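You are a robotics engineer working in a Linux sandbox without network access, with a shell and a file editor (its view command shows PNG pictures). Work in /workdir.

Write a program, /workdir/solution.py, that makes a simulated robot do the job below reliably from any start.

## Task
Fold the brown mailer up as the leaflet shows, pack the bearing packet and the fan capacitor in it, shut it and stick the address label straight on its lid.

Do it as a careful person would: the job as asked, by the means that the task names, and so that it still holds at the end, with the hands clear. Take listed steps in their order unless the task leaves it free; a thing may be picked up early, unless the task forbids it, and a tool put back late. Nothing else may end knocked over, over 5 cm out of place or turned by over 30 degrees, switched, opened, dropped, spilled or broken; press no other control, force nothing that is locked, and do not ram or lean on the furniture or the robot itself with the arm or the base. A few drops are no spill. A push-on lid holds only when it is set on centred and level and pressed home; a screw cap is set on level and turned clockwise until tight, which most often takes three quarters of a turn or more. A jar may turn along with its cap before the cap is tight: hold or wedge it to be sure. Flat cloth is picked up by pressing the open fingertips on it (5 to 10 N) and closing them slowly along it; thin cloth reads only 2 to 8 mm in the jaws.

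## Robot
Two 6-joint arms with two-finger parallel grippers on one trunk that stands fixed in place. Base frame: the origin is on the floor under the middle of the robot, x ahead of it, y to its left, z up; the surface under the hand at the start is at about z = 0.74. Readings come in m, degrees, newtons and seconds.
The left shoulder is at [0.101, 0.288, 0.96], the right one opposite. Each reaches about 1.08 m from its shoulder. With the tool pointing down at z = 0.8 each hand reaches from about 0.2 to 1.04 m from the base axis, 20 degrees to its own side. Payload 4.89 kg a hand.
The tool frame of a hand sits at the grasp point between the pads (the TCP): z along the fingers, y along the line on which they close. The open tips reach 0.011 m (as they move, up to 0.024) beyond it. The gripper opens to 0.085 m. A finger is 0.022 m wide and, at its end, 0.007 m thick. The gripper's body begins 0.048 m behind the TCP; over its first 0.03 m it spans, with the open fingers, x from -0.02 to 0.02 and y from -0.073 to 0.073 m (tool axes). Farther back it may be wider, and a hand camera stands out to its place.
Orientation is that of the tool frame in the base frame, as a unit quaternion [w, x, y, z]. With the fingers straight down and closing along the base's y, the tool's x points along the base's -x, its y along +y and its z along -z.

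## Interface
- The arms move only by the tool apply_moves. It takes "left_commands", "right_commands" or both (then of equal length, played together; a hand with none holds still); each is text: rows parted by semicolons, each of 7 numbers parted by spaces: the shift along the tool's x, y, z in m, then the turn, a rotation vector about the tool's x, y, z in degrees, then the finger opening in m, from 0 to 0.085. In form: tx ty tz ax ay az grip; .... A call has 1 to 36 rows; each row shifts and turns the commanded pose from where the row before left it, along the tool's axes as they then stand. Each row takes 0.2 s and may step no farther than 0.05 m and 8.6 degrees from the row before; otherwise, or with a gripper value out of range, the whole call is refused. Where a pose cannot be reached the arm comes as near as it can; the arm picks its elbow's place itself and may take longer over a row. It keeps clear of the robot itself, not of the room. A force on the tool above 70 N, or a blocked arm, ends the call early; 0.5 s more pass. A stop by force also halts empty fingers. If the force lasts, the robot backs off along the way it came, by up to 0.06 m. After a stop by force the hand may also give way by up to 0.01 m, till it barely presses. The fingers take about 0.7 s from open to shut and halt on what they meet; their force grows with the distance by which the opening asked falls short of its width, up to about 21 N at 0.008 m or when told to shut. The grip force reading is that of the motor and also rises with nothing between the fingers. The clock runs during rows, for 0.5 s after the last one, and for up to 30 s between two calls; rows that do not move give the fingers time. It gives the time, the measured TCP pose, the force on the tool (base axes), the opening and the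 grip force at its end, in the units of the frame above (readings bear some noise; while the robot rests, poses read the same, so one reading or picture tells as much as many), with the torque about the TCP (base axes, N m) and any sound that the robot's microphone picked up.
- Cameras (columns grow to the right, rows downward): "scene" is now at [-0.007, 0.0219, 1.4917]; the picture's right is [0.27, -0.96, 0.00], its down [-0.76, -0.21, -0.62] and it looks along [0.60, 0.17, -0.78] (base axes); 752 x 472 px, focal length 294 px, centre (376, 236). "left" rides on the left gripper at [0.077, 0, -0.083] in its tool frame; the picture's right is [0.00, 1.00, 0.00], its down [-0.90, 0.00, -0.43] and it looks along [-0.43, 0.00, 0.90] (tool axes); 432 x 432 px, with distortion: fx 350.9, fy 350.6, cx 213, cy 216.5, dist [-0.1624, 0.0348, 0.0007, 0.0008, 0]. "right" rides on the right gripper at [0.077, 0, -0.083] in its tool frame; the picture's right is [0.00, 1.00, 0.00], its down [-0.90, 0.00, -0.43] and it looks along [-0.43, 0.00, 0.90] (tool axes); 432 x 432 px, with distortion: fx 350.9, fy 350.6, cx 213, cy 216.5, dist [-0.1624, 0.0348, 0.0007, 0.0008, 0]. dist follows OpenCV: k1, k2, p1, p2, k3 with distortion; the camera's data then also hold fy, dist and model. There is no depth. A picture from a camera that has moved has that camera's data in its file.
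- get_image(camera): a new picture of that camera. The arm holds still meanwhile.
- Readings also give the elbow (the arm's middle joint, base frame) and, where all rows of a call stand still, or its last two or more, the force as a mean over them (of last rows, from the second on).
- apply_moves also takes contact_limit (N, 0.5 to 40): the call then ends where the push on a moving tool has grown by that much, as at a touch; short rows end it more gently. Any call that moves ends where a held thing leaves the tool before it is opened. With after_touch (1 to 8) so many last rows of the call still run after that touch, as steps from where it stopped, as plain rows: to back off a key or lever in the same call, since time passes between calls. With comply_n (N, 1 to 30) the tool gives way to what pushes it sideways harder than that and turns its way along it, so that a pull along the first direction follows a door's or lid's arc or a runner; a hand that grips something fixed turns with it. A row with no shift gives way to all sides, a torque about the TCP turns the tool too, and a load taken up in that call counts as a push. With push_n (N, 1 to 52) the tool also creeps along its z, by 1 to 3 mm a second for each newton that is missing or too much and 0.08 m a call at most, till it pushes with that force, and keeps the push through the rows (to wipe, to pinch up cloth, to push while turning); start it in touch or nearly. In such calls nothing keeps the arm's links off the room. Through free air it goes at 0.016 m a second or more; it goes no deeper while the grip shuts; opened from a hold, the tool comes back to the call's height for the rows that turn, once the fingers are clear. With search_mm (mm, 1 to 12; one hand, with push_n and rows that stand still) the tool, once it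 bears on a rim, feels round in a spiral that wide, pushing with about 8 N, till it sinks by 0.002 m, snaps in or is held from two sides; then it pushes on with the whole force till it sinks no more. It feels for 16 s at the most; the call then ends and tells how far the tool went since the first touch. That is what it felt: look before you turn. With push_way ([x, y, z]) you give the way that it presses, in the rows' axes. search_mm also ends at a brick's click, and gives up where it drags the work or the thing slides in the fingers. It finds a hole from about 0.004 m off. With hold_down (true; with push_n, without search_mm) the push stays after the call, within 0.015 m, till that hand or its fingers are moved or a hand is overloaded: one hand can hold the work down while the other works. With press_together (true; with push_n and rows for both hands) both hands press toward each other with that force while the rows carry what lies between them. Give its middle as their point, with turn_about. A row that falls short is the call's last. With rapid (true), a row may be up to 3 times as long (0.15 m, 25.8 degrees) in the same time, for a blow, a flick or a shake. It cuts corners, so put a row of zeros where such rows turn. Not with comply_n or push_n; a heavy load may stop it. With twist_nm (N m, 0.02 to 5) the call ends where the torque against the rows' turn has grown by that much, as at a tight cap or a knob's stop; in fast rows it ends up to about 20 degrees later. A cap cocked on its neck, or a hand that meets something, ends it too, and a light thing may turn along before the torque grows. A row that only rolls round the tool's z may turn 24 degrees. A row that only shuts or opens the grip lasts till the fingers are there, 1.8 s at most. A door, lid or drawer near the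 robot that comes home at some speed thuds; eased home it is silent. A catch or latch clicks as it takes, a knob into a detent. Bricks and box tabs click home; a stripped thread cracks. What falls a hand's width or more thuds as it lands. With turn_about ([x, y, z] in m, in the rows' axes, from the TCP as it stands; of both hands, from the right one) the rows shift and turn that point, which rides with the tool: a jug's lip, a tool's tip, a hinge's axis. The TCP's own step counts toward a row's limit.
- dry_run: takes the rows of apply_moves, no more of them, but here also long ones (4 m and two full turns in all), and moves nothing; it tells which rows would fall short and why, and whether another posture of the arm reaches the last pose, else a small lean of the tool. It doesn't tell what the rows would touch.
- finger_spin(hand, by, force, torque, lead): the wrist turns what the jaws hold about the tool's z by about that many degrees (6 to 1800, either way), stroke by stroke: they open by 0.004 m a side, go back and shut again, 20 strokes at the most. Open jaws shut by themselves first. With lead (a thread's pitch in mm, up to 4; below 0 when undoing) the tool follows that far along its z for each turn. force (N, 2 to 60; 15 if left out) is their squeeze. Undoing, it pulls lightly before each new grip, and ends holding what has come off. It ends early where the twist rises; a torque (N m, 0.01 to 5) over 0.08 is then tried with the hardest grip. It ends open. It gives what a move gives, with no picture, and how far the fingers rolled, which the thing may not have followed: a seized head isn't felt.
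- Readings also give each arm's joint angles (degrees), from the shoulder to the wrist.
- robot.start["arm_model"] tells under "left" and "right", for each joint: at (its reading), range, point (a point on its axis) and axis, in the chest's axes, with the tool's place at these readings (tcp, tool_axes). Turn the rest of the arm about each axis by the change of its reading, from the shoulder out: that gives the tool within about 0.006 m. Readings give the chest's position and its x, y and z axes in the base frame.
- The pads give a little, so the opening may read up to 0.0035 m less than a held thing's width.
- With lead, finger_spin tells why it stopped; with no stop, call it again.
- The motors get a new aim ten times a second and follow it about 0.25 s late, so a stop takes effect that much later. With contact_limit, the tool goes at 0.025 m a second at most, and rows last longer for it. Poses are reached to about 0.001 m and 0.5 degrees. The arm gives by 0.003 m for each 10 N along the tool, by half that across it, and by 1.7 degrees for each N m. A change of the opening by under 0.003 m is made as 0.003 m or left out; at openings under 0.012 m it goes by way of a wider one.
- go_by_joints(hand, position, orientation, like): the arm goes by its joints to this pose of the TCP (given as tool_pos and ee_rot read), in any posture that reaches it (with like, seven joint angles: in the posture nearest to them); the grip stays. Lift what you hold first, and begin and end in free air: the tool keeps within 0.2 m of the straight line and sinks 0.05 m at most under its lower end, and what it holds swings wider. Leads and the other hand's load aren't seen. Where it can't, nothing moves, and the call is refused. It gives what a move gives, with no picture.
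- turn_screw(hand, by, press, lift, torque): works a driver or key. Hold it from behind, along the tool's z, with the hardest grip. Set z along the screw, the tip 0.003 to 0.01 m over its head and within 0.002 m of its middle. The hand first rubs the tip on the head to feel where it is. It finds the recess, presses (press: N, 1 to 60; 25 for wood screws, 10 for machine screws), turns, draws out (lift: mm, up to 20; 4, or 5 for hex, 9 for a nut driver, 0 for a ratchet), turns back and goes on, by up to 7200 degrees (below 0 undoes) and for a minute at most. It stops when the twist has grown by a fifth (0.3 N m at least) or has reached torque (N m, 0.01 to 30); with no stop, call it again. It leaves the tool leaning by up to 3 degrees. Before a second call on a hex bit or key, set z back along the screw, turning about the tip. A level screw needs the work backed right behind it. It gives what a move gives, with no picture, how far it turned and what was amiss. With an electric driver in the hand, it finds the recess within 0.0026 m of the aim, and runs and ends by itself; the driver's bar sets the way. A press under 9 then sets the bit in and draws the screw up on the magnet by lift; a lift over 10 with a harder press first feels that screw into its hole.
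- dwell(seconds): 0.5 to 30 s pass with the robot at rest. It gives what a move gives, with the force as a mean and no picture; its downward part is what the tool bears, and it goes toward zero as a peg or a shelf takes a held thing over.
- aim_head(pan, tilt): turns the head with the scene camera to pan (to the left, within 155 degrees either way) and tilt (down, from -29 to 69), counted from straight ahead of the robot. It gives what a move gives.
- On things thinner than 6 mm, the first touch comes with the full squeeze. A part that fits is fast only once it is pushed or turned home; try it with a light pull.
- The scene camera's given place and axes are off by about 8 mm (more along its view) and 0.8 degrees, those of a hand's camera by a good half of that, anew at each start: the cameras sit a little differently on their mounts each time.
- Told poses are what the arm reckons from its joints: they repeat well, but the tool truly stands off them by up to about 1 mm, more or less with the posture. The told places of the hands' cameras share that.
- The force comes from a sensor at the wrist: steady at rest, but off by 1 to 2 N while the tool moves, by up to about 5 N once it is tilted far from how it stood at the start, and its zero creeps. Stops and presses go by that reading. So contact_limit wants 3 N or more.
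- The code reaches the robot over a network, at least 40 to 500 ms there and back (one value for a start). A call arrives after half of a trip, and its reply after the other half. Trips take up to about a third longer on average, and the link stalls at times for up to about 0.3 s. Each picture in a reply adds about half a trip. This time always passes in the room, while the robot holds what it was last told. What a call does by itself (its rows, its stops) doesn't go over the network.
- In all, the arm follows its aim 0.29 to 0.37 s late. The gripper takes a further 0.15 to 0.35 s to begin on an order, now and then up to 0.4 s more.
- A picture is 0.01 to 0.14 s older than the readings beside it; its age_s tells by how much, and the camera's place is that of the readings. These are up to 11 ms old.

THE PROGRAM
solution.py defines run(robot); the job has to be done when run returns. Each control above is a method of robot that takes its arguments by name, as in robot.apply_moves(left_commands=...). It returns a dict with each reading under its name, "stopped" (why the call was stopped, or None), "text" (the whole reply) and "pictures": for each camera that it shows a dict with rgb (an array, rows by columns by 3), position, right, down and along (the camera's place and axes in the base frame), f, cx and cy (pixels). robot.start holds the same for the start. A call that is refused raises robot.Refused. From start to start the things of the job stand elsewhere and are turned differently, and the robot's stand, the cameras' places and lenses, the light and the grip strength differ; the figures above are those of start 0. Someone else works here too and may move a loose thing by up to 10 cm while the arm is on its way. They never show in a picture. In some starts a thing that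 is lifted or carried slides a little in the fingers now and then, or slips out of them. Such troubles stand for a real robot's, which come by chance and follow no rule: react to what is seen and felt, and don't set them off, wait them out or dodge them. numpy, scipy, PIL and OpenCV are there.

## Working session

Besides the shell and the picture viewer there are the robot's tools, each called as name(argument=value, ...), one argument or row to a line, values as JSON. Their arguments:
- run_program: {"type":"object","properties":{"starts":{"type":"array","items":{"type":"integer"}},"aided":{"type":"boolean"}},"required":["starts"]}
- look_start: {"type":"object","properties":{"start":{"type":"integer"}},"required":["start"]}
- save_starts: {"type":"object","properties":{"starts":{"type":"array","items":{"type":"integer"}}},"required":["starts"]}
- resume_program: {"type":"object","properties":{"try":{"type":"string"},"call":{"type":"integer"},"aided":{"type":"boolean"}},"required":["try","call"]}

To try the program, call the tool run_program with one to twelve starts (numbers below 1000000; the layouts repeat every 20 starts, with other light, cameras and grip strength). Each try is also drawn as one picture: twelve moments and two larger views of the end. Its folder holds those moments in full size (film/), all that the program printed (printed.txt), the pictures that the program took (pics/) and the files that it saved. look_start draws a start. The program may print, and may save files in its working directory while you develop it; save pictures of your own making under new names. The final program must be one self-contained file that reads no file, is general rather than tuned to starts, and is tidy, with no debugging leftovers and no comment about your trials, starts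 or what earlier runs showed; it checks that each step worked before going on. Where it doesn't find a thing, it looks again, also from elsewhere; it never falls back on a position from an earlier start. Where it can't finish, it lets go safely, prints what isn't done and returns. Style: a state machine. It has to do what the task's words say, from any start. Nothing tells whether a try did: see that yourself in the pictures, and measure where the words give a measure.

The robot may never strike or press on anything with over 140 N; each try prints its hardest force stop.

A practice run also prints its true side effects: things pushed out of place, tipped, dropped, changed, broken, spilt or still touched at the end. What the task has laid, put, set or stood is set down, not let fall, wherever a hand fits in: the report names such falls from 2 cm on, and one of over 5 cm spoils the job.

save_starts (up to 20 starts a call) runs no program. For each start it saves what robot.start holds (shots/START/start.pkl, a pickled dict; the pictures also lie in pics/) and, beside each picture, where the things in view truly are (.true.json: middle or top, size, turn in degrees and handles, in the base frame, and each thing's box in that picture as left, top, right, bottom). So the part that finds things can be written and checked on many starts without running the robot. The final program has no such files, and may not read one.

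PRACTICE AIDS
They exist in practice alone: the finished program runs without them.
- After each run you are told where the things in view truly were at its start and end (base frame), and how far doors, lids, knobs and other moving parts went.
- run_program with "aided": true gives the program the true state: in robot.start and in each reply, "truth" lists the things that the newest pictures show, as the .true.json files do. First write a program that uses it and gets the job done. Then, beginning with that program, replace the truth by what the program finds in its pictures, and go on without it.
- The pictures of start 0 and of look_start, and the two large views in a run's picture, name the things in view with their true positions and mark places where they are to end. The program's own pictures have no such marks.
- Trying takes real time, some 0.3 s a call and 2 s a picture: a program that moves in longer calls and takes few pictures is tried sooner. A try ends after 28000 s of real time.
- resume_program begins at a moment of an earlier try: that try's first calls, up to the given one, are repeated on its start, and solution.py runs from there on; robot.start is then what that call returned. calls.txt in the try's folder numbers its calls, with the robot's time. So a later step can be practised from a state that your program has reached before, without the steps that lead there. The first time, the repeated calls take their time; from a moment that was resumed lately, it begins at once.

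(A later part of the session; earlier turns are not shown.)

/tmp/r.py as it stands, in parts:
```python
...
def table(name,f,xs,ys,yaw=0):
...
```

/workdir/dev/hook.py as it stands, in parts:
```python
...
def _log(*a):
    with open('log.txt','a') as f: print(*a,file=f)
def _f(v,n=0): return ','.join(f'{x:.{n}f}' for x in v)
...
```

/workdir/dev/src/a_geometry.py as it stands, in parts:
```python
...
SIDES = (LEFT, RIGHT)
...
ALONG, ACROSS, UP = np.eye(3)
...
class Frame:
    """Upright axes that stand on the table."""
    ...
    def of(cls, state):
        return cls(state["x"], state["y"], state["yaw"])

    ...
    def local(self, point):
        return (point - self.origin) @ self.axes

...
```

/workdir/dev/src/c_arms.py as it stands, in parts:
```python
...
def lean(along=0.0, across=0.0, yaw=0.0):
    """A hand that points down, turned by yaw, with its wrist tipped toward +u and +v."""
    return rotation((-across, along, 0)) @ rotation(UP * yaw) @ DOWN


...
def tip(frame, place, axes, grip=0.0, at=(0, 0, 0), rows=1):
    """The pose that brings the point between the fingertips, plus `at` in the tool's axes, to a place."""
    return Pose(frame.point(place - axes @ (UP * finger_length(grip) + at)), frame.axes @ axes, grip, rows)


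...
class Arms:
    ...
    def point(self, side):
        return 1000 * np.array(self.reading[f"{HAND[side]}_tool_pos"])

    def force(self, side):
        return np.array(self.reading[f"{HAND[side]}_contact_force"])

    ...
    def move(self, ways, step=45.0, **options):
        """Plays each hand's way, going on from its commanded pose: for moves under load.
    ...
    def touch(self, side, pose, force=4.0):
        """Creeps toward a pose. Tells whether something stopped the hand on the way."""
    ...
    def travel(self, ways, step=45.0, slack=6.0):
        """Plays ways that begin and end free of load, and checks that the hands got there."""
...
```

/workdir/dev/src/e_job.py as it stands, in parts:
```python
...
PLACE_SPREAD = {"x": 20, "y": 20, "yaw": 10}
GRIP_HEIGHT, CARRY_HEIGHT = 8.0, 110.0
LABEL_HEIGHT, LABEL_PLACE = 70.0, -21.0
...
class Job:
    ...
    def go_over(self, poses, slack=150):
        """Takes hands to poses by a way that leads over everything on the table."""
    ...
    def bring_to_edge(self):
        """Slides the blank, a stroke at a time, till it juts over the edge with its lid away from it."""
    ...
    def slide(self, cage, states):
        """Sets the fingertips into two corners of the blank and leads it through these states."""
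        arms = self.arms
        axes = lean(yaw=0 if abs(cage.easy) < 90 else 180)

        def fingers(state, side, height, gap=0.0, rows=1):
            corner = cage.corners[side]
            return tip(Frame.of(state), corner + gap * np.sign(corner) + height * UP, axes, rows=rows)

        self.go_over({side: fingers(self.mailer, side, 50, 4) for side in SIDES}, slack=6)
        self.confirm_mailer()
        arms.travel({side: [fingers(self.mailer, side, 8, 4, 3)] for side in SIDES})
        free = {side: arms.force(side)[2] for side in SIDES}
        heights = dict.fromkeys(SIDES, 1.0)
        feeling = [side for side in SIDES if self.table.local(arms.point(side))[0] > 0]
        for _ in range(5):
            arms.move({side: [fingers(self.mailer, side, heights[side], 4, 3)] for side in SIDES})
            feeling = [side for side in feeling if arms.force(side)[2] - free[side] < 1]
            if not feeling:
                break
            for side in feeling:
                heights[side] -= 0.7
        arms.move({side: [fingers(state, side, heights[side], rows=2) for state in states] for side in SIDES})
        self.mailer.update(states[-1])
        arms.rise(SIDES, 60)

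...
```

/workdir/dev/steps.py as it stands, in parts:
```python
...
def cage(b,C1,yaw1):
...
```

```bash
cd /workdir; sed -n 1,200p runs/054_start6/log.txt | grep -v ' pic ' | cut -c1-230 | sed -n 8,75p; ls runs/054_start6 | head -30; ls runs/054_start6/film
```

```text
#16 [23] look_for_label:941 r:-359.2,-91.9,274.6 F=0,0,0 w=85.0
   SEEN find_label address label 511.5,-284.8,8.1 err 1.5,1.2,0.1
STATE bring_to_edge call 17
#18 [26] stand_aside:869 l:340.7,283.9,289.9 F=0,-0,0 w=85.0 r:-568.1,-221.0,290.5 F=1,0,-0 w=85.0
   SEEN agree=0.95 depth=210.3 y=84 yaw=60.9 err 0.6,-0.1,-0.1 
#22 [31] look_closely:1331 l:158.6,201.4,193.7 F=0,1,1 w=85.0
   SEEN look_closely bearing packet 451.9,319.3,48.8 err 0.9,0.3,-0.2
#24 [35] pick:1358 l:151.6,213.9,70.2 F=-1,1,-0 w=76.4
#26 [36] pick:1364 l:152.1,213.8,39.1 F=0,1,-0 w=76.4
#27 [38] pick:1365 l:152.0,213.5,14.3 F=-0,0,0 w=76.4
#28 [41] pick:1366 l:151.6,211.7,8.2 F=0,1,-0 w=52.1
#29 [42] pick:1367 l:150.9,212.1,23.3 F=1,1,-3 w=52.1 | packet@451,319,24,-131,0
   SEEN pick bearing packet 451.8,318.9,48.8 
#30 [44] carry_over:1391 l:150.7,212.0,118.3 F=0,1,-2 w=52.1 | packet@451,319,119,-131,0
#31 [47] carry_over:1391 l:362.2,336.2,118.3 F=1,0,-2 w=52.1 | packet@445,564,119,-90,0
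#32 [49] set_down:1396 l:362.9,337.3,36.2 F=1,-0,-1 w=52.1 | packet@444,565,37,-90,0
#33 [56] set_down:1397 l:363.4,337.5,8.4 F=0,1,-0 w=52.1 STOP stopped in row 33 (left hand): the force on the tool changed by as muc | packet@444,565,9,-90,0
#34 [58] set_down:1400 l:363.2,338.0,10.4 F=1,0,-1 w=61.6
#35 [60] set_down:1402 l:362.9,338.0,119.8 F=1,0,-1 w=61.6
STATE bring_to_edge call 35
#36 [62] stand_aside:869 l:340.3,284.3,290.3 F=1,1,0 w=85.0 r:-568.8,-220.3,289.8 F=0,1,1 w=85.0
   SEEN agree=0.95 depth=210.4 y=84 yaw=60.9 err 0.6,-0.1,-0.1 
#40 [67] slide:1059 l:77.9,164.0,51.3 F=0,0,0 r:-78.6,-161.5,50.2 F=1,0,1
   SEEN agree=0.58 depth=209.9 y=84 yaw=60.9 err 0.2,0.2,-0.1 
#44 [70] slide:1061 l:78.5,162.5,8.1 F=1,0,0 r:-77.9,-163.2,7.7 F=-0,1,1
#45 [71] slide:1066 l:78.3,162.8,0.9 F=0,-0,-0 r:-77.9,-163.1,0.7 F=1,1,2
#46 [72] slide:1066 l:78.3,162.9,0.2 F=1,0,0 r:-77.8,-163.2,-0.1 F=0,0,1
#47 [74] slide:1066 l:78.3,162.9,0.1 F=0,0,0 r:-77.8,-163.3,-0.1 F=0,0,1
#48 [75] slide:1066 l:78.3,162.8,-0.9 F=1,0,1 r:-77.8,-163.2,-0.2 F=0,0,4
#49 [76] slide:1066 l:78.2,162.8,-0.9 F=1,1,3 r:-77.8,-163.2,-0.2 F=0,0,4
#50 [80] slide:1072 l:119.4,167.5,-0.6 F=0,0,-0 r:-144.8,-63.3,-0.2 F=0,0,1 STOP stopped in row 12 (left hand): the force on the tool passed its limit  | mailer@511,99,2,-53,0
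TROUBLE bring_to_edge stopped in row 12 (left hand): the force on the tool passed its limit at 70 N (the readings are from after the stop); the commanded pose is now the measured one
#51 [82] loosen:834 l:120.4,167.9,-0.8 F=3,2,1 w=14.4 r:-144.7,-65.3,-0.2 F=-2,-2,1 w=14.8 | mailer@513,98,2,-53,0
#52 [83] loosen:835 l:119.7,168.1,28.9 F=1,0,-0 w=14.1 r:-144.3,-64.2,29.6 F=0,-0,0 w=14.1 | mailer@510,99,2,-54,0
#53 [87] stand_aside:869 l:340.6,283.6,290.1 F=1,1,0 w=85.0 r:-569.6,-220.3,289.0 F=1,0,1 w=85.0
STATE inspect call 53
#54 [92] view_mailer:879 l:15.1,169.2,313.0 F=1,1,-0 w=85.0 r:15.3,-166.9,312.7 F=-0,1,1 w=85.0
   SEEN agree=0.85 depth=156.9 y=98 yaw=36.5 err 0.3,-0.5,0.5 
STATE bring_to_edge call 57
#58 [99] stand_aside:869 l:226.1,357.0,290.4 F=1,1,0 w=85.0 r:-390.7,-482.3,289.8 F=1,0,0 w=85.0
   SEEN agree=0.95 depth=157.0 y=99 yaw=36.5 err 0.4,0.5,0.5 
#62 [104] slide:1059 l:78.8,163.7,48.0 F=0,1,0 r:-78.4,-162.7,49.4 F=1,1,1
   SEEN agree=0.63 depth=156.6 y=100 yaw=36.1 err -0.1,1.1,0.1 
#66 [106] slide:1061 l:78.3,163.1,8.5 F=0,0,1 r:-77.8,-163.0,7.8 F=0,0,0
#67 [108] slide:1066 l:78.2,163.3,1.5 F=1,1,0 r:-77.9,-163.1,1.1 F=1,1,1
#68 [109] slide:1066 l:78.0,163.4,0.6 F=1,0,0 r:-77.8,-163.0,1.2 F=1,1,1
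#69 [110] slide:1066 l:78.0,163.4,0.6 F=0,1,1 r:-77.9,-163.0,0.1 F=0,1,0
#70 [112] slide:1066 l:78.3,163.3,-0.5 F=1,1,1 r:-77.8,-163.1,0.2 F=1,1,0
#71 [113] slide:1066 l:78.3,163.3,-0.5 F=1,1,1 r:-77.8,-163.1,-0.1 F=1,1,2
#72 [116] slide:1072 l:117.4,151.4,-1.0 F=1,2,0 r:-130.1,-100.5,0.6 F=-0,-0,1 STOP stopped in row 11 (left hand): the force on the tool passed its limit  | mailer@489,119,2,-74,0
TROUBLE bring_to_edge stopped in row 11 (left hand): the force on the tool passed its limit at 70 N (the readings are from after the stop); the commanded pose is now the measured one
#73 [118] loosen:834 l:118.0,151.3,-1.0 F=2,2,1 w=14.4 r:-130.1,-101.1,-0.2 F=-2,-2,1 w=14.4 | mailer@490,117,2,-74,0
#74 [120] loosen:835 l:116.5,151.4,28.6 F=0,1,0 w=14.1 r:-129.3,-101.0,29.3 F=-0,1,0 w=14.1
#75 [124] stand_aside:869 l:223.8,356.3,289.9 F=-0,0,0 w=85.0 r:-390.9,-482.9,289.6 F=0,1,0 w=84.7
STATE inspect call 75
#76 [128] view_mailer:879 l:15.4,169.4,313.5 F=-1,1,0 w=85.0 r:15.4,-170.2,315.8 F=0,1,0 w=84.7
   SEEN agree=0.94 depth=136.2 y=118 yaw=15.8 err -0.4,-0.2,-0.2 
STATE bring_to_edge call 79
#80 [134] stand_aside:869 l:101.0,389.0,290.8 F=-0,1,0 w=85.0 r:-183.8,-610.6,289.6 F=0,0,1 w=84.7
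   SEEN agree=0.96 depth=136.4 y=118 yaw=15.8 err -0.2,0.3,-0.2 
#84 [140] slide:1059 l:-77.8,162.3,50.4 F=-0,0,0 r:78.6,-163.3,50.1 F=0,2,0
   SEEN agree=0.67 depth=136.4 y=119 yaw=15.7 err -0.2,1.1,-0.3 
#88 [142] slide:1061 l:-77.6,163.3,8.2 F=-0,1,0 r:78.8,-163.4,8.4 F=0,0,1
#89 [144] slide:1066 l:-77.8,163.1,1.5 F=0,1,1 r:78.6,-163.0,1.5 F=-0,1,1
#90 [145] slide:1066 l:-77.8,162.9,0.2 F=0,0,1 r:78.7,-163.4,0.4 F=0,1,1
#91 [146] slide:1066 l:-77.6,162.8,0.3 F=0,0,1 r:78.7,-163.4,0.3 F=0,1,1
#92 [148] slide:1066 l:-77.9,163.1,-0.5 F=0,1,1 r:78.8,-163.2,-0.3 F=-0,1,2
#93 [149] slide:1066 l:-77.9,163.1,-0.5 F=0,1,1 r:78.8,-163.2,-0.3 F=0,1,2
calls.txt
film
film.png
log.txt
p0002.pkl
p0002.png
p0004.pkl
p0004.png
p0005.pkl
p0005.png
p0007.pkl
p0007.png
p0008.pkl
p0008.png
p0010.pkl
p0010.png
p0011.pkl
p0011.png
p0013.pkl
p0013.png
p0014.pkl
p0014.png
p0015.pkl
p0015.png
p0017.pkl
p0017.png
p0019.pkl
p0019.png
p0020.pkl
p0020.png
00_0s.png
01_20s.png
02_41s.png
03_62s.png
04_74s.png
05_92s.png
06_104s.png
07_129s.png
08_158s.png
09_173s.png
10_201s.png
11_235s.png
```

```bash
cd /workdir; grep -A16 -E '^#(49|50|93|94) ' runs/054_start6/texts.txt | cut -c1-220 | grep -E '^#|left_joint|left_tool|left_ee|left_contact|left_torque|stopped|elbow'; sed -n 76,140p runs/054_start6/log.txt | grep -E 'slide:1072|TROUBLE' | cut -c1-200; cat runs/054_start6/printed.txt | cut -c1-200
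```

```text
#49 [76] slide:1066 l:78.2,162.8,-0.9 F=1,1,3 r:-77.8,-163.2,-0.2 F=0,0,4 
left_tool_pos: [0.4588, 0.2317, 0.7633]
left_ee_rot: [0.0, -0.509, 0.861, 0.0]
left_contact_force: [-0.1, 0.9, 3.0]
left_torque: [-0.08, 0.06, 0.03]
left_joint angles: [7.6, 20.5, 0.0, 133.6, 154.1, 90.0, 68.8]
left_elbow: [0.2071, 0.3929, 1.3579]
#50 [80] slide:1072 l:119.4,167.5,-0.6 F=0,0,-0 r:-144.8,-63.3,-0.2 F=0,0,1 STOP stopped in row 12 (left hand): the force on the tool passed its limit  
left_tool_pos: [0.4747, 0.2701, 0.7636]
left_ee_rot: [0.0, -0.321, 0.947, -0.002]
left_contact_force: [0.1, 0.3, -0.4]
left_torque: [-0.01, 0.05, 0.0]
left_joint angles: [2.0, 20.5, 0.0, 133.6, 154.1, 89.8, 39.5]
left_elbow: [0.208, 0.408, 1.358]
#93 [149] slide:1066 l:-77.9,163.1,-0.5 F=0,1,1 r:78.8,-163.2,-0.3 F=0,1,2 
left_tool_pos: [0.3706, 0.2551, 0.7637]
left_ee_rot: [0.0, -0.138, 0.99, -0.002]
left_contact_force: [-0.2, 0.9, 0.6]
left_torque: [-0.1, -0.02, 0.03]
left_joint angles: [5.4, 12.6, 0.0, 147.7, 160.3, 89.8, 21.3]
left_elbow: [0.1521, 0.4039, 1.3751]
#94 [150] slide:1072 l:-70.9,160.6,1.8 F=0,3,8 r:71.0,-160.2,-0.0 F=1,1,1 STOP stopped in row 4 (left hand): the force on the tool passed its limit a 
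left_tool_pos: [0.378, 0.2544, 0.766]
left_ee_rot: [0.002, -0.128, 0.992, 0.001]
left_contact_force: [-0.8, 3.1, 7.5]
left_torque: [-0.08, 0.0, 0.01]
left_joint angles: [5.7, 12.7, 0.0, 146.6, 159.6, 90.2, 20.4]
left_elbow: [0.1521, 0.4039, 1.3751]
#72 [116] slide:1072 l:117.4,151.4,-1.0 F=1,2,0 r:-130.1,-100.5,0.6 F=-0,-0,1 STOP stopped in row 11 (left hand): the force on the tool passed its limit  | mailer@489,119,2,-74,0
TROUBLE bring_to_edge stopped in row 11 (left hand): the force on the tool passed its limit at 70 N (the readings are from after the stop); the commanded pose is now the measured one
#94 [150] slide:1072 l:-70.9,160.6,1.8 F=0,3,8 r:71.0,-160.2,-0.0 F=1,1,1 STOP stopped in row 4 (left hand): the force on the tool passed its limit a | mailer@488,119,2,-76,0
TROUBLE bring_to_edge stopped in row 4 (left hand): the force on the tool passed its limit at 70 N (the readings are from after the stop); the commanded pose is now the measured one
bring_to_edge: stopped in row 12 (left hand): the force on the tool passed its limit at 70 N (the readings are from after the stop); the commanded pose is now the measured one
bring_to_edge: stopped in row 11 (left hand): the force on the tool passed its limit at 70 N (the readings are from after the stop); the commanded pose is now the measured one
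bring_to_edge: stopped in row 4 (left hand): the force on the tool passed its limit at 70 N (the readings are from after the stop); the commanded pose is now the measured one
bring_to_edge: stopped in row 4 (left hand): the force on the tool passed its limit at 70 N (the readings are from after the stop); the commanded pose is now the measured one
bring_to_edge: stopped in row 6 (left hand): the force on the tool passed its limit at 70 N (the readings are from after the stop); the commanded pose is now the measured one
Gave up at 'bring_to_edge'. Not done: folding, packing the bearing packet, packing the fan capacitor, shutting, labelling.
```

View /workdir/runs/054_start6/film/04_74s.png

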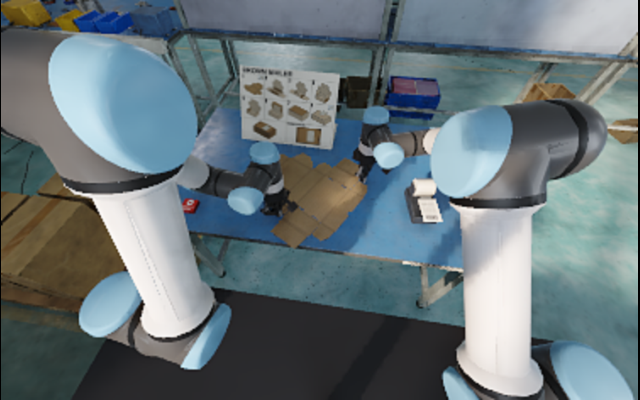

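```bash
cd /workdir; ls runs/054_start6 | grep -v '^p0'; grep -A30 -E '^#(50) ' runs/054_start6/texts.txt | cut -c1-400 | head -32; sed -n 48,52p runs/054_start6/calls.txt | cut -c1-900; grep -E 'slide:1072' runs/054_start6/log.txt | cut -c1-100; cat dev/geo.py | head -70
```

```text
calls.txt
film
film.png
log.txt
pics
printed.txt
solution.py
state_0000_survey.pk
state_0017_bring_to_edge.pk
state_0035_bring_to_edge.pk
state_0053_inspect.pk
state_0057_bring_to_edge.pk
state_0075_inspect.pk
state_0079_bring_to_edge.pk
state_0097_inspect.pk
state_0101_bring_to_edge.pk
state_0119_inspect.pk
state_0123_bring_to_edge.pk
state_0140_inspect.pk
texts.txt
#50 [80] slide:1072 l:119.4,167.5,-0.6 F=0,0,-0 r:-144.8,-63.3,-0.2 F=0,0,1 STOP stopped in row 12 (left hand): the force on the tool passed its limit  
 clock: 79.6
left_tool_pos: [0.4747, 0.2701, 0.7636]
left_ee_rot: [0.0, -0.321, 0.947, -0.002]
left_contact_force: [0.1, 0.3, -0.4]
left_torque: [-0.01, 0.05, 0.0]
left_grip_width: 0.0
left_gripper_force: 17.5
left_joint angles: [2.0, 20.5, 0.0, 133.6, 154.1, 89.8, 39.5]
left_elbow: [0.208, 0.408, 1.358]
right_tool_pos: [0.548, -0.0729, 0.764]
right_ee_rot: [0.003, -0.318, 0.948, -0.005]
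right_contact_force: [-0.1, 0.1, 1.4]
right_torque: [-0.09, 0.03, 0.02]
right_grip_width: 0.0
right_gripper_force: 13.3
right_joint angles: [22.7, 34.1, 0.0, 107.2, 141.5, 90.5, -14.4]
right_elbow: [0.277, -0.3212, 1.312]
left joints allow a turn about the tool's z of: [210.0, -130.0]
right joints allow a turn about the tool's z of: [190.0, -160.0]
chest position: [-0.0003, -0.0002, 0.9601]
chest axes: [[1.0, -0.0001, 0.0002], [0.0001, 1.0, 0.0001], [-0.0002, -0.0001, 1.0]]
head pan, tilt: [8.6, 53.2]
stops so far: 1, the hardest at 70 N
stopped in row 12 (left hand): the force on the tool passed its limit at 70 N (the readings are from after the stop); the commanded pose is now the measured one
#51 [82] loosen:834 l:120.4,167.9,-0.8 F=3,2,1 w=14.4 r:-144.7,-65.3,-0.2 F=-2,-2,1 w=14.8 
 clock: 81.6
left_tool_pos: [0.4749, 0.271, 0.7637]
left_ee_rot: [0.0, -0.321, 0.947, 0.0]
left_contact_force: [-0.2, 3.9, 1.4]
left_mean force: [0.18, 2.99, 1.05]
48 75.1 s apply_moves
49 76.5 s apply_moves
50 79.6 s apply_moves
51 81.6 s apply_moves
52 82.9 s apply_moves
#50 [80] slide:1072 l:119.4,167.5,-0.6 F=0,0,-0 r:-144.8,-63.3,-0.2 F=0,0,1 STOP stopped in row 12 (
#72 [116] slide:1072 l:117.4,151.4,-1.0 F=1,2,0 r:-130.1,-100.5,0.6 F=-0,-0,1 STOP stopped in row 11
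#94 [150] slide:1072 l:-70.9,160.6,1.8 F=0,3,8 r:71.0,-160.2,-0.0 F=1,1,1 STOP stopped in row 4 (lef
#116 [184] slide:1072 l:-75.4,159.6,-0.3 F=-0,1,0 r:75.0,-161.6,-0.0 F=0,0,0 STOP stopped in row 4 (
#137 [215] slide:1072 l:-61.3,167.3,-0.7 F=0,1,1 r:61.9,-160.6,-0.1 F=1,1,1 STOP stopped in row 6 (l
"""offline geometry: blank model, gripper point cloud, clearance, arm IK"""
from lib2 import *
import pickle
def mirror(P): return [(u,-v) for u,v in P]
def sym(P): return list(P)+mirror(P)[::-1]
def panels():
    D={'base':(None,None,None,sym([(-61.6,98.2),(61.6,98.2)]))}
    D['F']=('base',(-61.6,0),(0,1),sym([(-122,96),(-61.6,96)]))
    D['B']=('base',(61.6,0),(0,-1),sym([(61.6,96),(124.6,96)]))
    D['lid']=('B',(124.6,0),(0,-1),sym([(124.6,87),(244.3,87)]))
    D['tuck']=('lid',(244.3,0),(0,-1),sym([(244.3,81),(282,81),(295,76),(300,63)]))
    for s,n in((1,'L'),(-1,'R')):
        m=lambda P:[(u,s*v) for u,v in P]
        D['e'+n+'F']=('F',(0,s*95),(s,0),m([(-63,95),(-63,151),(-105,151),(-118,127),(-120,95)]))
        D['e'+n+'B']=('B',(0,s*95),(s,0),m([(63,95),(63,151),(105,151),(118,127),(120,95)]))
        D['w'+n]=('lid',(0,s*87),(s,0),m([(128,87),(131,97),(140,110),(179,138),(219,138),(237,100),(237,87)]))
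        D[n+'o']=('base',(0,s*98.2),(s,0),m([(-61.6,98.2),(-61.6,161.3),(61.6,161.3),(61.6,98.2)]))
        D[n+'t']=(n+'o',(0,s*161.3),(s,0),m([(-58,161.3),(-58,168),(58,168),(58,161.3)]))
        D[n+'i']=(n+'t',(0,s*168),(s,0),m([(-57.5,168),(-54,227.5),(54,227.5),(57.5,168)]))
    return D
PAN=panels()
def poses(A,base=None):
    T={'base':base if base is not None else (np.eye(3),np.array([0,0,1.5]))}
    for n,(p,pt,ax,_) in PAN.items():
        if p is None: continue
        R,t=T[p]; r=rot([*ax,0],A.get(n,0)); o=np.array([*pt,0.])
        T[n]=(R@r,t+R@(o-r@o))
    return T
def gripper(g=0):
    """points in tool axes (mm, from the TCP)"""
    P=[];tip=reach(g);w=g*500
    def box(x,y0,y1,h0,h1,st=3.):
        X,Y,H=np.meshgrid(np.linspace(-x,x,int(2*x/st)+2),np.linspace(y0,y1,int(abs(y1-y0)/st)+2),np.linspace(h0,h1,int(abs(h1-h0)/st)+2))
        P.append(np.stack([X.ravel(),Y.ravel(),-H.ravel()],1))
    for s in(1,-1):
        box(11,s*w,s*(w+6.5),-tip,-tip+37)
        box(11,s*(w+6.5),s*(w+13),-tip+7,-tip+40)
        f=g/0.085
        a=np.array([30+44*f,20+15*f]);b=np.array([62+12*f,64+20*f]);c=np.array([w+13,-tip+37])
        for p,q,x in((c,a,11),(a,b,14),(b,np.array([40,100]),19)):
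            for t in np.linspace(0,1,14):
                y,h=p+(q-p)*t; P.append(np.array([[xx,s*y,-h] for xx in(-x,0,x)]))
    box(19,-20,20,48,100,6)
    for h in np.arange(100,245,8):
        a=np.linspace(0,2*np.pi,24,endpoint=False);r=37.5 if h<150 else 45
        P.append(np.stack([r*np.cos(a),r*np.sin(a),-h+0*a],1))
    X,Y,H=np.meshgrid(np.linspace(38,97,10),np.linspace(-21,21,6),np.linspace(81,115,6));P.append(np.stack([X.ravel(),Y.ravel(),-H.ravel()],1))
    X,Y,H=np.meshgrid(np.linspace(-54,-30,5),np.linspace(-12,12,4),np.linspace(82,122,6));P.append(np.stack([X.ravel(),Y.ravel(),-H.ravel()],1))
    return np.vstack(P)
_G={}
def pdist(Q,poly):
    poly=np.array(poly,float);a=poly;b=np.roll(poly,-1,0);d=b-a
    r=Q[:,None,:2]-a;t=np.clip((r*d).sum(-1)/(d*d).sum(-1),0,1)
    e=np.linalg.norm(r-t[...,None]*d,axis=-1).min(1)
    cr=((a[:,1]>Q[:,None,1])!=(b[:,1]>Q[:,None,1]))&(Q[:,None,0]<a[:,0]+(Q[:,None,1]-a[:,1])*d[:,0]/np.where(d[:,1]==0,1e-9,d[:,1]))
    e=np.where(cr.sum(1)%2==1,0,e)
    return np.hypot(e,Q[:,2])-1.5
def cloud(tip,R,g=0,off=(0,0,0)):
    if g not in _G:_G[g]=gripper(g)
    p=np.array(tip,float)-R@(np.array([0,0,reach(g)])+off)
    return _G[g]@R.T+p,_G[g]
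def clear(tip,R,A,g=0,off=(0,0,0),base=None,edge=-25,show=12):
    W,G=cloud(tip,R,g,off);out=[]
    for n,(Rp,t) in poses(A,base).items():
        d=pdist((W-t)@Rp,PAN[n][3]);i=d.argmin()
        if d[i]<show: out.append(f'{n}:{d[i]:.0f}(h{-G[i,2]:.0f})')
    d=np.hypot(np.maximum(W[:,2],0),np.maximum(edge-W[:,0],0));i=d.argmin()
    if d[i]<show: out.append(f'table:{d[i]:.0f}(h{-G[i,2]:.0f})')
    return ' '.join(out)
class Arm:
```

```bash
cd /workdir; cat > dev/x.py <<'EOF'
CALL=79
def experiment(j):
    def slide(cage, states):
        arms=j.arms
        axes = lean(yaw=0 if abs(cage.easy) < 90 else 180)
        def fingers(state, side, height, gap=0.0, rows=1):
            corner = cage.corners[side]
            return tip(Frame.of(state), corner + gap * np.sign(corner) + height * UP, axes, rows=rows)
        j.go_over({side: fingers(j.mailer, side, 50, 4) for side in SIDES}, slack=6)
        _log('states',[ _f((s['x'],s['y'],s['yaw'])) for s in states])
        for h in (12,):
            arms.travel({side: [fingers(j.mailer, side, h, 4, 3)] for side in SIDES})
            try:
                arms.move({side: [fingers(state, side, h, rows=2) for state in states] for side in SIDES})
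            except Trouble as t: _log('TROUBLE',h,t)
        arms.travel({side: [fingers(j.mailer, side, 12, 4, 3)] for side in SIDES})
        arms.travel({side: [fingers(j.mailer, side, 1.0, 4, 3)] for side in SIDES})
        for state in states:
            try: arms.move({side: [fingers(state, side, 1.0, rows=2)] for side in SIDES})
            except Trouble as t: _log('TROUBLE',t)
    j.slide=slide
    j.bring_to_edge()
EOF
dev/mk runs/054_start6/state_0079_bring_to_edge.pk dev/x.py
```

```text
(no output)
```

resume_program(
  try="054_start6",
  call=79,
  aided=true,
)

```text
start 6: the program crashed; ended at 129 s after 0 calls; force stops 2, the hardest at 70 N; side effects: none; picture: runs/055_start6/film.png
truly, at the start (base frame, m): brown mailer middle [0.563, 0.084, 0.741], turned -29.0 degrees; bearing packet middle [0.451, 0.319, 0.749], turned -131.0 degrees; brown mailer inside top [0.565, 0.088, 0.743], turned -29.0 degrees; fan capacitor middle [0.552, 0.485, 0.749], turned 167.0 degrees; address label middle [0.51, -0.286, 0.81], turned -82.0 degrees; label feeder middle [0.565, -0.278, 0.792], turned -82.0 degrees; brown mailer right front ear middle [0.626, -0.055, 0.741], turned to -0.0 degrees (shut 90.0, open 0.0); brown mailer right wall top middle [0.707, 0.004, 0.741], turned to 0.0 degrees (shut 90.0, open 0.0); brown mailer right inner wall middle [0.737, -0.013, 0.741], turned to 0.0 degrees (shut 90.0, open 0.0); brown mailer right outer wall middle [0.677, 0.021, 0.741], turned to 0.0 degrees (shut 90.0, open 0.0); brown mailer front wall middle [0.518, 0.003, 0.741], turned to 0.0 degrees (shut 90.0, open 0.0); brown mailer right back ear middle [0.715, 0.105, 0.741], turned to 0.0 degrees (shut 90.0, open 0.0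); brown mailer left lid wing middle [0.557, 0.3, 0.741], turned to 0.0 degrees (shut 90.0, open 0.0); brown mailer tuck flap middle [0.695, 0.322, 0.741], turned to -0.0 degrees (shut 90.0, open 0.0); brown mailer left front ear middle [0.412, 0.063, 0.741], turned to -0.0 degrees (shut 90.0, open 0.0); brown mailer lid middle [0.653, 0.245, 0.741], turned to -0.0 degrees (shut 90.0, open 0.0)
truly, at the end (base frame, m): brown mailer middle [0.49, 0.118, 0.742], turned -74.0 degrees; bearing packet middle [0.444, 0.566, 0.749], turned -90.0 degrees; brown mailer inside top [0.493, 0.119, 0.743], turned -74.0 degrees; fan capacitor middle [0.552, 0.485, 0.749], turned 167.0 degrees; address label middle [0.51, -0.286, 0.81], turned -82.0 degrees; brown mailer left outer wall middle [0.454, 0.243, 0.742], turned to -0.0 degrees (shut 90.0, open 0.0); brown mailer left wall top middle [0.445, 0.277, 0.742], turned to 0.0 degrees (shut 90.0, open 0.0); brown mailer left inner wall middle [0.435, 0.31, 0.742], turned to -0.0 degrees (shut 90.0, open 0.0); brown mailer left front ear middle [0.368, 0.211, 0.742], turned to -0.0 degrees (shut 90.0, open 0.0); brown mailer right back ear middle [0.611, 0.026, 0.742], turned to 0.4 degrees (shut 90.0, open 0.0); brown mailer right wall top middle [0.534, -0.04, 0.742], turned to 0.0 degrees (shut 90.0, open 0.0); brown mailer right inner wall middle [0.544, -0.073, 0.742], turned to 0.0 degrees (shut 90.0, open 0.0); brown mailer right outer wall middle [0.525, -0.007, 0.742], turned to -0.0 degrees (shut 90.0, open 0.0); brown mailer right lid wing middle [0.698, 0.063, 0.742], turned to 0.2 degrees (shut 90.0, open 0.0); brown mailer left back ear middle [0.544, 0.261, 0.742], turned to -0.0 degrees (shut 90.0, open 0.0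); brown mailer front wall middle [0.4, 0.093, 0.742], turned to -0.0 degrees (shut 90.0, open 0.0)
truly, parts that move: brown mailer right front ear turns from 90 (shut) to 0 (open) degrees: -0 at the start, -0 to 1 on the way, -0 at the end; brown mailer right wall top turns from 90 (shut) to 0 (open) degrees: 0 at the start, 0 to 0.1 on the way, 0 at the end; brown mailer right inner wall turns from 90 (shut) to 0 (open) degrees: 0 at the start, 0 to 0.1 on the way, 0 at the end; brown mailer right outer wall turns from 90 (shut) to 0 (open) degrees: 0 at the start, 0 to 0 on the way, -0 at the end; brown mailer front wall turns from 90 (shut) to 0 (open) degrees: 0 at the start, 0 to 0 on the way, -0 at the end; brown mailer right back ear turns from 90 (shut) to 0 (open) degrees: 0 at the start, 0 to 0.4 on the way, 0.4 at the end; brown mailer left lid wing turns from 90 (shut) to 0 (open) degrees: 0 at the start, 0 to 0.3 on the way, 0.3 at the end; brown mailer tuck flap turns from 90 (shut) to 0 (open) degrees: -0 at the start, -0 to -0 on the way, -0 at the end
Traceback (most recent call last):
  File "solution.py", line 1727, in run
    return experiment(j)
  File "solution.py", line 1751, in experiment
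    j.bring_to_edge()
    ~~~~~~~~~~~~~~~^^
  File "solution.py", line 1707, in f
    pickle.dump(({k:(v and v.state() if k=='table' else v and v.standing if k=='site' else v) for k,v in vars(self).items() if k!='arms'},{s:tuple(p) for s,p in self.arms.aim.items()},self.arms.reading,_D.n,_D.T),open(f'state_{_D.n:04d}_{name}.pk','wb'))
    ~~~~~~~~~~~^^^^^^^^^^^^^^^^^^^^^^^^^^^^^^^^^^^^^^^^^^^^^^^^^^^^^^^^^^^^^^^^^^^^^^^^^^^^^^^^^^^^^^^^^^^^^^^^^^^^^^^^^^^^^^^^^^^^^^^^^^^^^^^^^^^^^^^^^^^^^^^^^^^^^^^^^^^^^^^^^^^^^^^^^^^^^^^^^^^^^^^^^^^^^^^^^^^^^^^^^^^^^^^^^^^^^^^^^^^^^^^^^^^^^^^^^^^^^^^
AttributeError: Can't get local object 'experiment.<locals>.slide'
```

```bash
cd /workdir; sed -i 's/    j.slide=slide/    Job.slide=lambda s,c,t:slide(c,t)/' dev/x.py; dev/mk runs/054_start6/state_0079_bring_to_edge.pk dev/x.py
```

```text
(no output)
```

resume_program(
  try="054_start6",
  call=79,
  aided=true,
)

```text
start 6: the program ran to its end; ended at 151 s after 13 calls; force stops 0; side effects: none; picture: runs/056_start6/film.png
truly, at the start (base frame, m): brown mailer middle [0.563, 0.084, 0.741], turned -29.0 degrees; bearing packet middle [0.451, 0.319, 0.749], turned -131.0 degrees; brown mailer inside top [0.565, 0.088, 0.743], turned -29.0 degrees; fan capacitor middle [0.552, 0.485, 0.749], turned 167.0 degrees; address label middle [0.51, -0.286, 0.81], turned -82.0 degrees; label feeder middle [0.565, -0.278, 0.792], turned -82.0 degrees; brown mailer right front ear middle [0.626, -0.055, 0.741], turned to -0.0 degrees (shut 90.0, open 0.0); brown mailer right wall top middle [0.707, 0.004, 0.741], turned to 0.0 degrees (shut 90.0, open 0.0); brown mailer right inner wall middle [0.737, -0.013, 0.741], turned to 0.0 degrees (shut 90.0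, open 0.0); brown mailer right outer wall middle [0.677, 0.021, 0.741], turned to 0.0 degrees (shut 90.0, open 0.0); brown mailer front wall middle [0.518, 0.003, 0.741], turned to 0.0 degrees (shut 90.0, open 0.0); brown mailer right back ear middle [0.715, 0.105, 0.741], turned to 0.0 degrees (shut 90.0, open 0.0); brown mailer left lid wing middle [0.557, 0.3, 0.741], turned to 0.0 degrees (shut 90.0, open 0.0); brown mailer tuck flap middle [0.695, 0.322, 0.741], turned to -0.0 degrees (shut 90.0, open 0.0); brown mailer left front ear middle [0.412, 0.063, 0.741], turned to -0.0 degrees (shut 90.0, open 0.0); brown mailer lid middle [0.653, 0.245, 0.741], turned to -0.0 degrees (shut 90.0, open 0.0)
truly, at the end (base frame, m): brown mailer middle [0.476, 0.135, 0.742], turned -92.0 degrees; bearing packet middle [0.444, 0.566, 0.749], turned -90.0 degrees; brown mailer inside top [0.48, 0.135, 0.743], turned -92.0 degrees; fan capacitor middle [0.552, 0.485, 0.749], turned 167.0 degrees; address label middle [0.51, -0.286, 0.81], turned -82.0 degrees; brown mailer right back ear middle [0.563, 0.009, 0.742], turned to 0.0 degrees (shut 90.0, open 0.0); brown mailer left front ear middle [0.389, 0.261, 0.742], turned to 0.0 degrees (shut 90.0, open 0.0); brown mailer right wall top middle [0.469, -0.029, 0.742], turned to 0.2 degrees (shut 90.0, open 0.0); brown mailer left wall top middle [0.483, 0.3, 0.742], turned to 0.1 degrees (shut 90.0, open 0.0); brown mailer right outer wall middle [0.471, 0.005, 0.741], turned to -0.0 degrees (shut 90.0, open 0.0); brown mailer left outer wall middle [0.481, 0.265, 0.742], turned to 0.0 degrees (shut 90.0, open 0.0); brown mailer left inner wall middle [0.484, 0.334, 0.742], turned to -0.0 degrees (shut 90.0, open 0.0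); brown mailer right inner wall middle [0.468, -0.064, 0.742], turned to 0.0 degrees (shut 90.0, open 0.0); brown mailer right lid wing middle [0.657, 0.017, 0.742], turned to 0.2 degrees (shut 90.0, open 0.0); brown mailer back wall middle [0.569, 0.131, 0.741], turned to -0.0 degrees (shut 90.0, open 0.0); brown mailer front wall middle [0.383, 0.139, 0.742], turned to 0.1 degrees (shut 90.0, open 0.0)
truly, parts that move: brown mailer right front ear turns from 90 (shut) to 0 (open) degrees: -0 at the start, -0 to -0 on the way, -0 at the end; brown mailer right wall top turns from 90 (shut) to 0 (open) degrees: 0 at the start, 0 to 0.2 on the way, 0.2 at the end; brown mailer right inner wall turns from 90 (shut) to 0 (open) degrees: 0 at the start, 0 to 0 on the way, 0 at the end; brown mailer right outer wall turns from 90 (shut) to 0 (open) degrees: 0 at the start, 0 to 0 on the way, -0 at the end; brown mailer front wall turns from 90 (shut) to 0 (open) degrees: 0 at the start, 0 to 0.1 on the way, 0.1 at the end; brown mailer right back ear turns from 90 (shut) to 0 (open) degrees: 0 at the start, 0 to 0.4 on the way, 0 at the end; brown mailer left lid wing turns from 90 (shut) to 0 (open) degrees: 0 at the start, 0 to 0.3 on the way, 0.3 at the end; brown mailer tuck flap turns from 90 (shut) to 0 (open) degrees: -0 at the start, -0 to -0 on the way, -0 at the end
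```

```bash
cd /workdir; dev/l | cut -c1-260
```

```text
== 056_start6
STATE bring_to_edge call 79
#80 [134] stand_aside:869 l:101.0,389.4,290.9 F=-0,0,0 w=85.0 r:-182.3,-611.6,289.7 F=1,1,1 w=84.7 | mailer@490,118,2,-74,0 packet@444,566,9,-90,0 capacitor@552,485,9,167,0 feeder@565,-278,52,-82,0 label@510,-286,70,-82,0
   SEEN agree=0.97 depth=136.4 y=118 yaw=15.8 err -0.2,0.3,-0.2 
#84 [140] slide:1738 l:-78.6,163.6,50.0 F=-0,1,1 r:79.4,-163.1,50.0 F=0,1,1
states ['490,118,16', '489,124,10', '488,130,4', '476,135,-2']
#85 [141] slide:1741 l:-77.4,163.1,11.9 F=-0,0,0 r:78.3,-163.1,12.8 F=-1,1,2
#86 [143] slide:1743 l:-29.2,194.7,11.8 F=0,1,0 r:12.8,-154.6,12.2 F=0,0,1
#87 [145] slide:1745 l:-79.0,162.5,11.9 F=1,0,0 r:77.9,-162.9,11.3 F=-0,0,1
#88 [146] slide:1746 l:-77.5,163.0,0.8 F=0,0,0 r:78.1,-163.3,1.7 F=-0,1,0
#89 [147] slide:1748 l:-73.4,158.5,0.9 F=0,1,1 r:74.6,-159.0,1.5 F=0,0,1
#90 [148] slide:1748 l:-56.1,171.6,0.9 F=-0,0,0 r:57.9,-160.3,1.7 F=1,0,1 | mailer@489,123,1,-80,0
#91 [150] slide:1748 l:-37.7,182.7,0.9 F=-0,0,0 r:40.3,-160.1,1.2 F=1,1,0 | mailer@488,128,2,-86,0
#92 [151] slide:1748 l:-29.3,194.7,1.0 F=0,0,0 r:12.1,-153.8,1.3 F=1,1,0 | mailer@476,135,1,-92,0
```

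```bash
cd /workdir; python3 - <<'EOF'
import re
p='dev/src/e_job.py';s=open(p).read()
old=s[s.index("        free = {side: arms.force(side)[2] for side in SIDES}\n        heights"):s.index("        self.mailer.update(states[-1])")]
new='''        heights = dict.fromkeys(SIDES, SKIM_HEIGHT)
        for side in SIDES:
            if self.table.local(arms.point(side))[0] > 0 and arms.touch(side, fingers(self.mailer, side, -4, 4), 3):
                heights[side] += arms.point(side)[2] - fingers(self.mailer, side, 0).point[2]
        arms.move({side: [fingers(self.mailer, side, heights[side], 4, 2),
                          *(fingers(state, side, heights[side]) for state in states)] for side in SIDES}, step=10)
'''
s=s.replace(old,new).replace("GRIP_HEIGHT, CARRY_HEIGHT = 8.0, 110.0","SKIM_HEIGHT, GRIP_HEIGHT, CARRY_HEIGHT = 1.2, 8.0, 110.0")
open(p,'w').write(s)
EOF
dev/l . 054_start0 | sed -n '/STATE pack/,/STATE peel/p' | cut -c1-210 | grep -v stand_aside | head -90
```

```text
STATE pack call 194
#197 [470] look_closely:1331 l:203.5,393.4,194.8 F=1,-1,1 w=85.0
   SEEN look_closely bearing packet 678.7,474.6,64.3 err -0.3,0.6,0.3
#199 [474] pick:1358 l:190.3,395.3,68.5 F=-1,2,-1 w=76.5
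#201 [476] pick:1364 l:189.7,393.0,40.7 F=-1,1,-0 w=76.5
#202 [478] pick:1365 l:190.5,393.3,13.9 F=-1,1,-0 w=76.5
#203 [481] pick:1366 l:192.3,392.6,8.0 F=-1,3,1 w=52.0
#204 [482] pick:1367 l:191.8,392.2,23.0 F=-1,2,-3 w=52.0 | packet@678,473,24,154,1
   SEEN pick bearing packet 679.2,473.3,64.3 
#205 [484] carry_over:1391 l:192.0,392.0,117.9 F=-1,2,-2 w=52.0 | packet@679,473,119,154,1
#206 [486] carry_over:1391 l:192.7,394.4,117.5 F=-1,1,-1 w=52.0 | packet@679,475,119,-180,0
#207 [488] carry_over:1391 l:-23.6,395.1,118.8 F=-1,1,-1 w=52.0 | packet@463,476,120,180,0
#208 [491] carry_over:1391 l:-24.5,153.9,117.4 F=-1,1,-0 w=43.2 STOP stopped in row 10 (left hand): the held thing left the tool; the comma HEARD thud | packet@462,289,9,180,0
#209 [493] carry_over:1391 l:-23.3,-0.4,116.0 F=-1,1,0 w=43.2
TROUBLE pack the bearing packet is not in the fingers
#210 [495] loosen:834 l:-23.9,-0.3,118.5 F=-1,1,-0 w=57.1 r:-6.0,-602.0,291.1 F=0,1,-0 w=85.0
#211 [496] loosen:835 l:-23.8,0.0,148.4 F=-1,1,-1 w=57.1 r:-6.4,-601.6,320.7 F=-0,0,-0 w=85.0
STATE inspect call 212
#213 [504] view_mailer:879 l:16.7,168.6,313.1 F=0,2,-1 w=85.0 r:13.8,-168.9,313.1 F=-0,-0,-0 w=85.0
   SEEN agree=0.73 depth=83.9 y=81 yaw=-0.2 err 0.3,-0.7,-0.2 eLF=81/90 eLB=81/90 Ro=93/90
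STATE pack call 216
#218 [513] look_into_box:1316 l:10.4,0.2,224.8 F=0,-1,1 w=85.0
#222 [519] look_closely:1331 l:-11.8,207.2,193.6 F=1,-1,1 w=85.0
   SEEN look_closely bearing packet 461.5,288.8,-0.4 err -0.5,-0.2,-0.4
#224 [523] pick:1358 l:-27.6,207.1,68.7 F=-0,1,1 w=76.2
#226 [524] pick:1364 l:-26.8,207.8,39.5 F=-1,1,0 w=76.2
#227 [526] pick:1365 l:-26.1,206.1,14.2 F=-1,1,0 w=76.2
#228 [529] pick:1366 l:-24.3,206.3,8.2 F=-1,1,1 w=52.0
#229 [531] pick:1367 l:-24.8,207.5,22.8 F=-1,1,-1 w=52.0 | packet@461,289,24,179,0
   SEEN pick bearing packet 462.2,288.5,-0.6 
#230 [532] carry_over:1391 l:-25.3,207.5,117.9 F=-0,1,-2 w=52.0 | packet@461,289,119,179,0
#231 [535] carry_over:1391 l:-24.8,-1.1,116.6 F=-1,2,-1 w=52.0 | packet@461,80,117,179,0
#232 [536] carry_over:1391 l:29.4,22.7,118.4 F=-1,1,-1 w=52.0 | packet@515,104,119,180,0
   SEEN agree=0.66 depth=84.2 y=80 yaw=-0.1 err 0.5,-1.7,-0.1 eLF=80/90 eLB=81/90 Ro=93/90
#236 [538] stow:1412 l:29.0,21.6,83.6 F=-1,1,-1 w=52.0 | packet@515,102,84,180,0
#237 [540] set_down:1396 l:28.8,22.0,39.1 F=-1,1,-1 w=52.0 | packet@515,102,40,180,0
#238 [547] set_down:1397 l:28.6,21.7,11.0 F=-1,1,-0 w=52.0 STOP stopped in row 32 (left hand): the force on the tool changed by as muc | packet@515,102,12,180,0
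#239 [549] set_down:1400 l:28.0,21.7,12.9 F=-1,1,-0 w=61.5
#240 [550] set_down:1402 l:28.0,22.6,122.9 F=-1,1,-0 w=61.5
STATE pack call 240
#242 [555] look_into_box:1316 l:10.9,-0.4,223.9 F=0,-1,1 w=85.0
#246 [561] look_closely:1331 l:102.8,321.7,194.3 F=2,-1,1 w=85.0
   SEEN look_closely fan capacitor 578.1,404.5,-172.8 err -0.9,-3.5,0.2
#248 [566] pick:1358 l:90.6,324.4,69.2 F=0,-0,1 w=79.2
#250 [567] pick:1364 l:90.6,324.5,41.0 F=-0,-0,1 w=79.2
#251 [570] pick:1365 l:91.0,325.4,14.8 F=-0,-1,1 w=79.2
#252 [573] pick:1366 l:91.2,325.4,8.4 F=0,-0,1 w=56.1
#253 [574] pick:1367 l:90.5,325.4,23.2 F=0,-0,-1 w=56.1 | capacitor@578,408,24,6,0
   SEEN pick fan capacitor 578.4,405.0,-173.5 
#254 [576] carry_over:1391 l:90.0,325.1,117.6 F=-0,-0,-0 w=56.1 | capacitor@577,408,119,6,0
#255 [579] carry_over:1391 l:90.9,325.3,118.9 F=0,-0,0 w=56.1 | capacitor@575,405,120,90,0
#256 [580] carry_over:1391 l:-30.2,325.0,118.4 F=0,0,-0 w=56.1 | capacitor@454,405,119,90,0
#257 [584] carry_over:1391 l:-31.4,0.2,119.5 F=-0,0,0 w=56.1 | capacitor@452,80,121,90,0
#258 [585] carry_over:1391 l:-25.9,-21.9,118.0 F=-0,0,-0 w=56.1 | capacitor@457,58,119,90,0
   SEEN agree=0.60 depth=85.1 y=80 yaw=0.0 err 1.4,-1.6,0.0 eLF=80/90 eLB=80/90
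#262 [587] stow:1412 l:-26.0,-22.1,84.2 F=-0,0,0 w=56.1 | capacitor@458,58,85,90,0
#263 [589] set_down:1396 l:-26.1,-22.8,39.5 F=-0,-0,0 w=56.1 | capacitor@458,58,41,90,0
#264 [596] set_down:1397 l:-26.1,-22.3,11.3 F=-0,-1,1 w=56.1 STOP stopped in row 30 (left hand): the force on the tool changed by as muc | capacitor@458,58,13,90,0
#265 [598] set_down:1400 l:-26.1,-22.3,13.1 F=-0,-0,1 w=63.9
#266 [599] set_down:1402 l:-26.5,-22.1,123.4 F=0,0,0 w=63.9
STATE pack call 266
#268 [603] look_into_box:1316 l:11.5,0.2,223.5 F=1,-1,0 w=85.0
STATE inspect call 269
#270 [608] view_mailer:879 l:14.2,169.4,314.2 F=-0,1,-1 w=85.0 r:14.7,-169.1,311.9 F=-1,-1,-1 w=85.0
   SEEN agree=0.74 depth=84.2 y=81 yaw=-0.2 err 0.5,-1.0,-0.2 eLF=80/90 eLB=81/90 Ro=93/90
STATE move_box call 273
#274 [613] move_box:1279 l:-5.6,95.4,89.8 F=0,-0,1 w=34.0 r:-5.8,-95.7,90.6 F=-0,-0,1 w=34.3
   SEEN agree=0.67 depth=85.1 y=81 yaw=-0.2 err 1.4,-1.0,-0.2 F=83/89 B=92/89 eLF=84/90 eLB=84/90 wL=11/7 Ro=92/90
#278 [617] move_box:1281 l:-4.7,95.1,36.5 F=-0,-0,1 w=34.0 r:-5.5,-95.4,35.3 F=-0,-1,1 w=34.3
#279 [620] move_box:1282 l:-4.4,95.2,36.3 F=0,0,0 w=9.5 r:-5.2,-95.2,34.9 F=-1,-0,0 w=9.5 | mailer@487,81,3,-90,0
#280 [625] move_box:1287 l:55.5,154.7,36.7 F=0,-2,-0 w=9.5 r:54.5,-35.8,35.6 F=-1,1,-2 w=9.5 | mailer@547,140,3,-90,0 packet@575,160,13,180,0 capacitor@518,116,14,90,0
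#281 [627] move_box:1288 l:55.5,154.6,37.8 F=-0,-0,0 w=33.7 r:54.5,-35.9,36.7 F=-1,-0,-0 w=33.7 | Rt=82 Ri=97 mailer@547,139,1,-90,0 capacitor@518,115,12,90,0
#282 [628] move_box:1291 l:-4.9,94.5,117.4 F=0,-0,-0 w=33.7 r:-5.6,-96.2,116.8 F=1,0,-0 w=33.7
STATE inspect call 282
#283 [633] view_mailer:879 l:15.4,168.3,314.0 F=-0,0,-1 w=85.0 r:14.3,-168.4,314.4 F=-1,1,0 w=85.0
   SEEN agree=0.76 depth=144.1 y=139 yaw=-0.0 err -0.6,0.2,-0.0 eLF=82/90 eLB=83/90
STATE fold_wings call 286
#287 [636] fold_wings:1431 l:55.7,116.5,214.5 F=-0,-0,1 w=30.3 r:60.4,-116.9,213.9 F=-0,-1,-0 w=29.9
#288 [637] fold_wings:1432 l:56.6,116.9,145.2 F=0,0,0 w=30.3 r:59.8,-116.9,144.7 F=-0,-0,0 w=29.9
#289 [640] fold_wings:1433 l:56.6,116.8,144.7 F=0,-0,0 w=2.7 r:59.8,-116.9,144.2 F=-0,-1,0 w=2.7 | wR=2 wL=10
#290 [644] fold_wings:1436 l:32.6,85.2,144.3 F=0,-0,0 w=3.1 r:31.3,-84.2,143.8 F=0,0,0 w=3.1 | wR=94 wL=95
#291 [648] fold_wings:1438 l:-20.2,87.5,84.4 F=-1,5,0 w=3.1 r:-21.4,-85.9,83.1 F=2,-2,1 w=3.1 | wR=90 wL=90 mailer@550,140,2,-90,0 capacitor@511,116,13,90,0
#292 [655] fold_wings:1440 | packet@573,159,12,179,0
#293 [658] fold_wings:1441 l:-86.9,86.8,127.2 F=-2,4,-1 w=13.9 r:-89.1,-85.8,126.8 F=0,-2,0 w=13.9 | wR=87 wL=87
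#294 [660] fold_wings:1442 l:-80.0,170.9,200.1 F=-1,2,-2 r:-79.6,-170.3,201.3 F=0,-1,-0
#295 [665] view_mailer:879 l:15.4,168.8,312.5 F=-1,1,-1 w=85.0 r:14.6,-169.5,312.8 F=-1,-0,-1 w=85.0 | lid=40
   SEEN agree=0.82 depth=146.5 y=140 yaw=-0.5 err -0.1,1.1,-0.5 tuck=-3/0 eLF=83/90 eLB=86/90
STATE shut_lid call 298
#299 [670] bend_tuck:1471 l:-110.3,61.0,259.9 F=1,-0,1 w=40.5 r:60.2,-169.7,200.3 F=-2,1,-1 | B=91
#300 [673] bend_tuck:1473 l:-74.8,0.3,207.0 F=1,-0,0 w=40.5 r:74.1,-0.1,56.3 F=-3,1,-2
```

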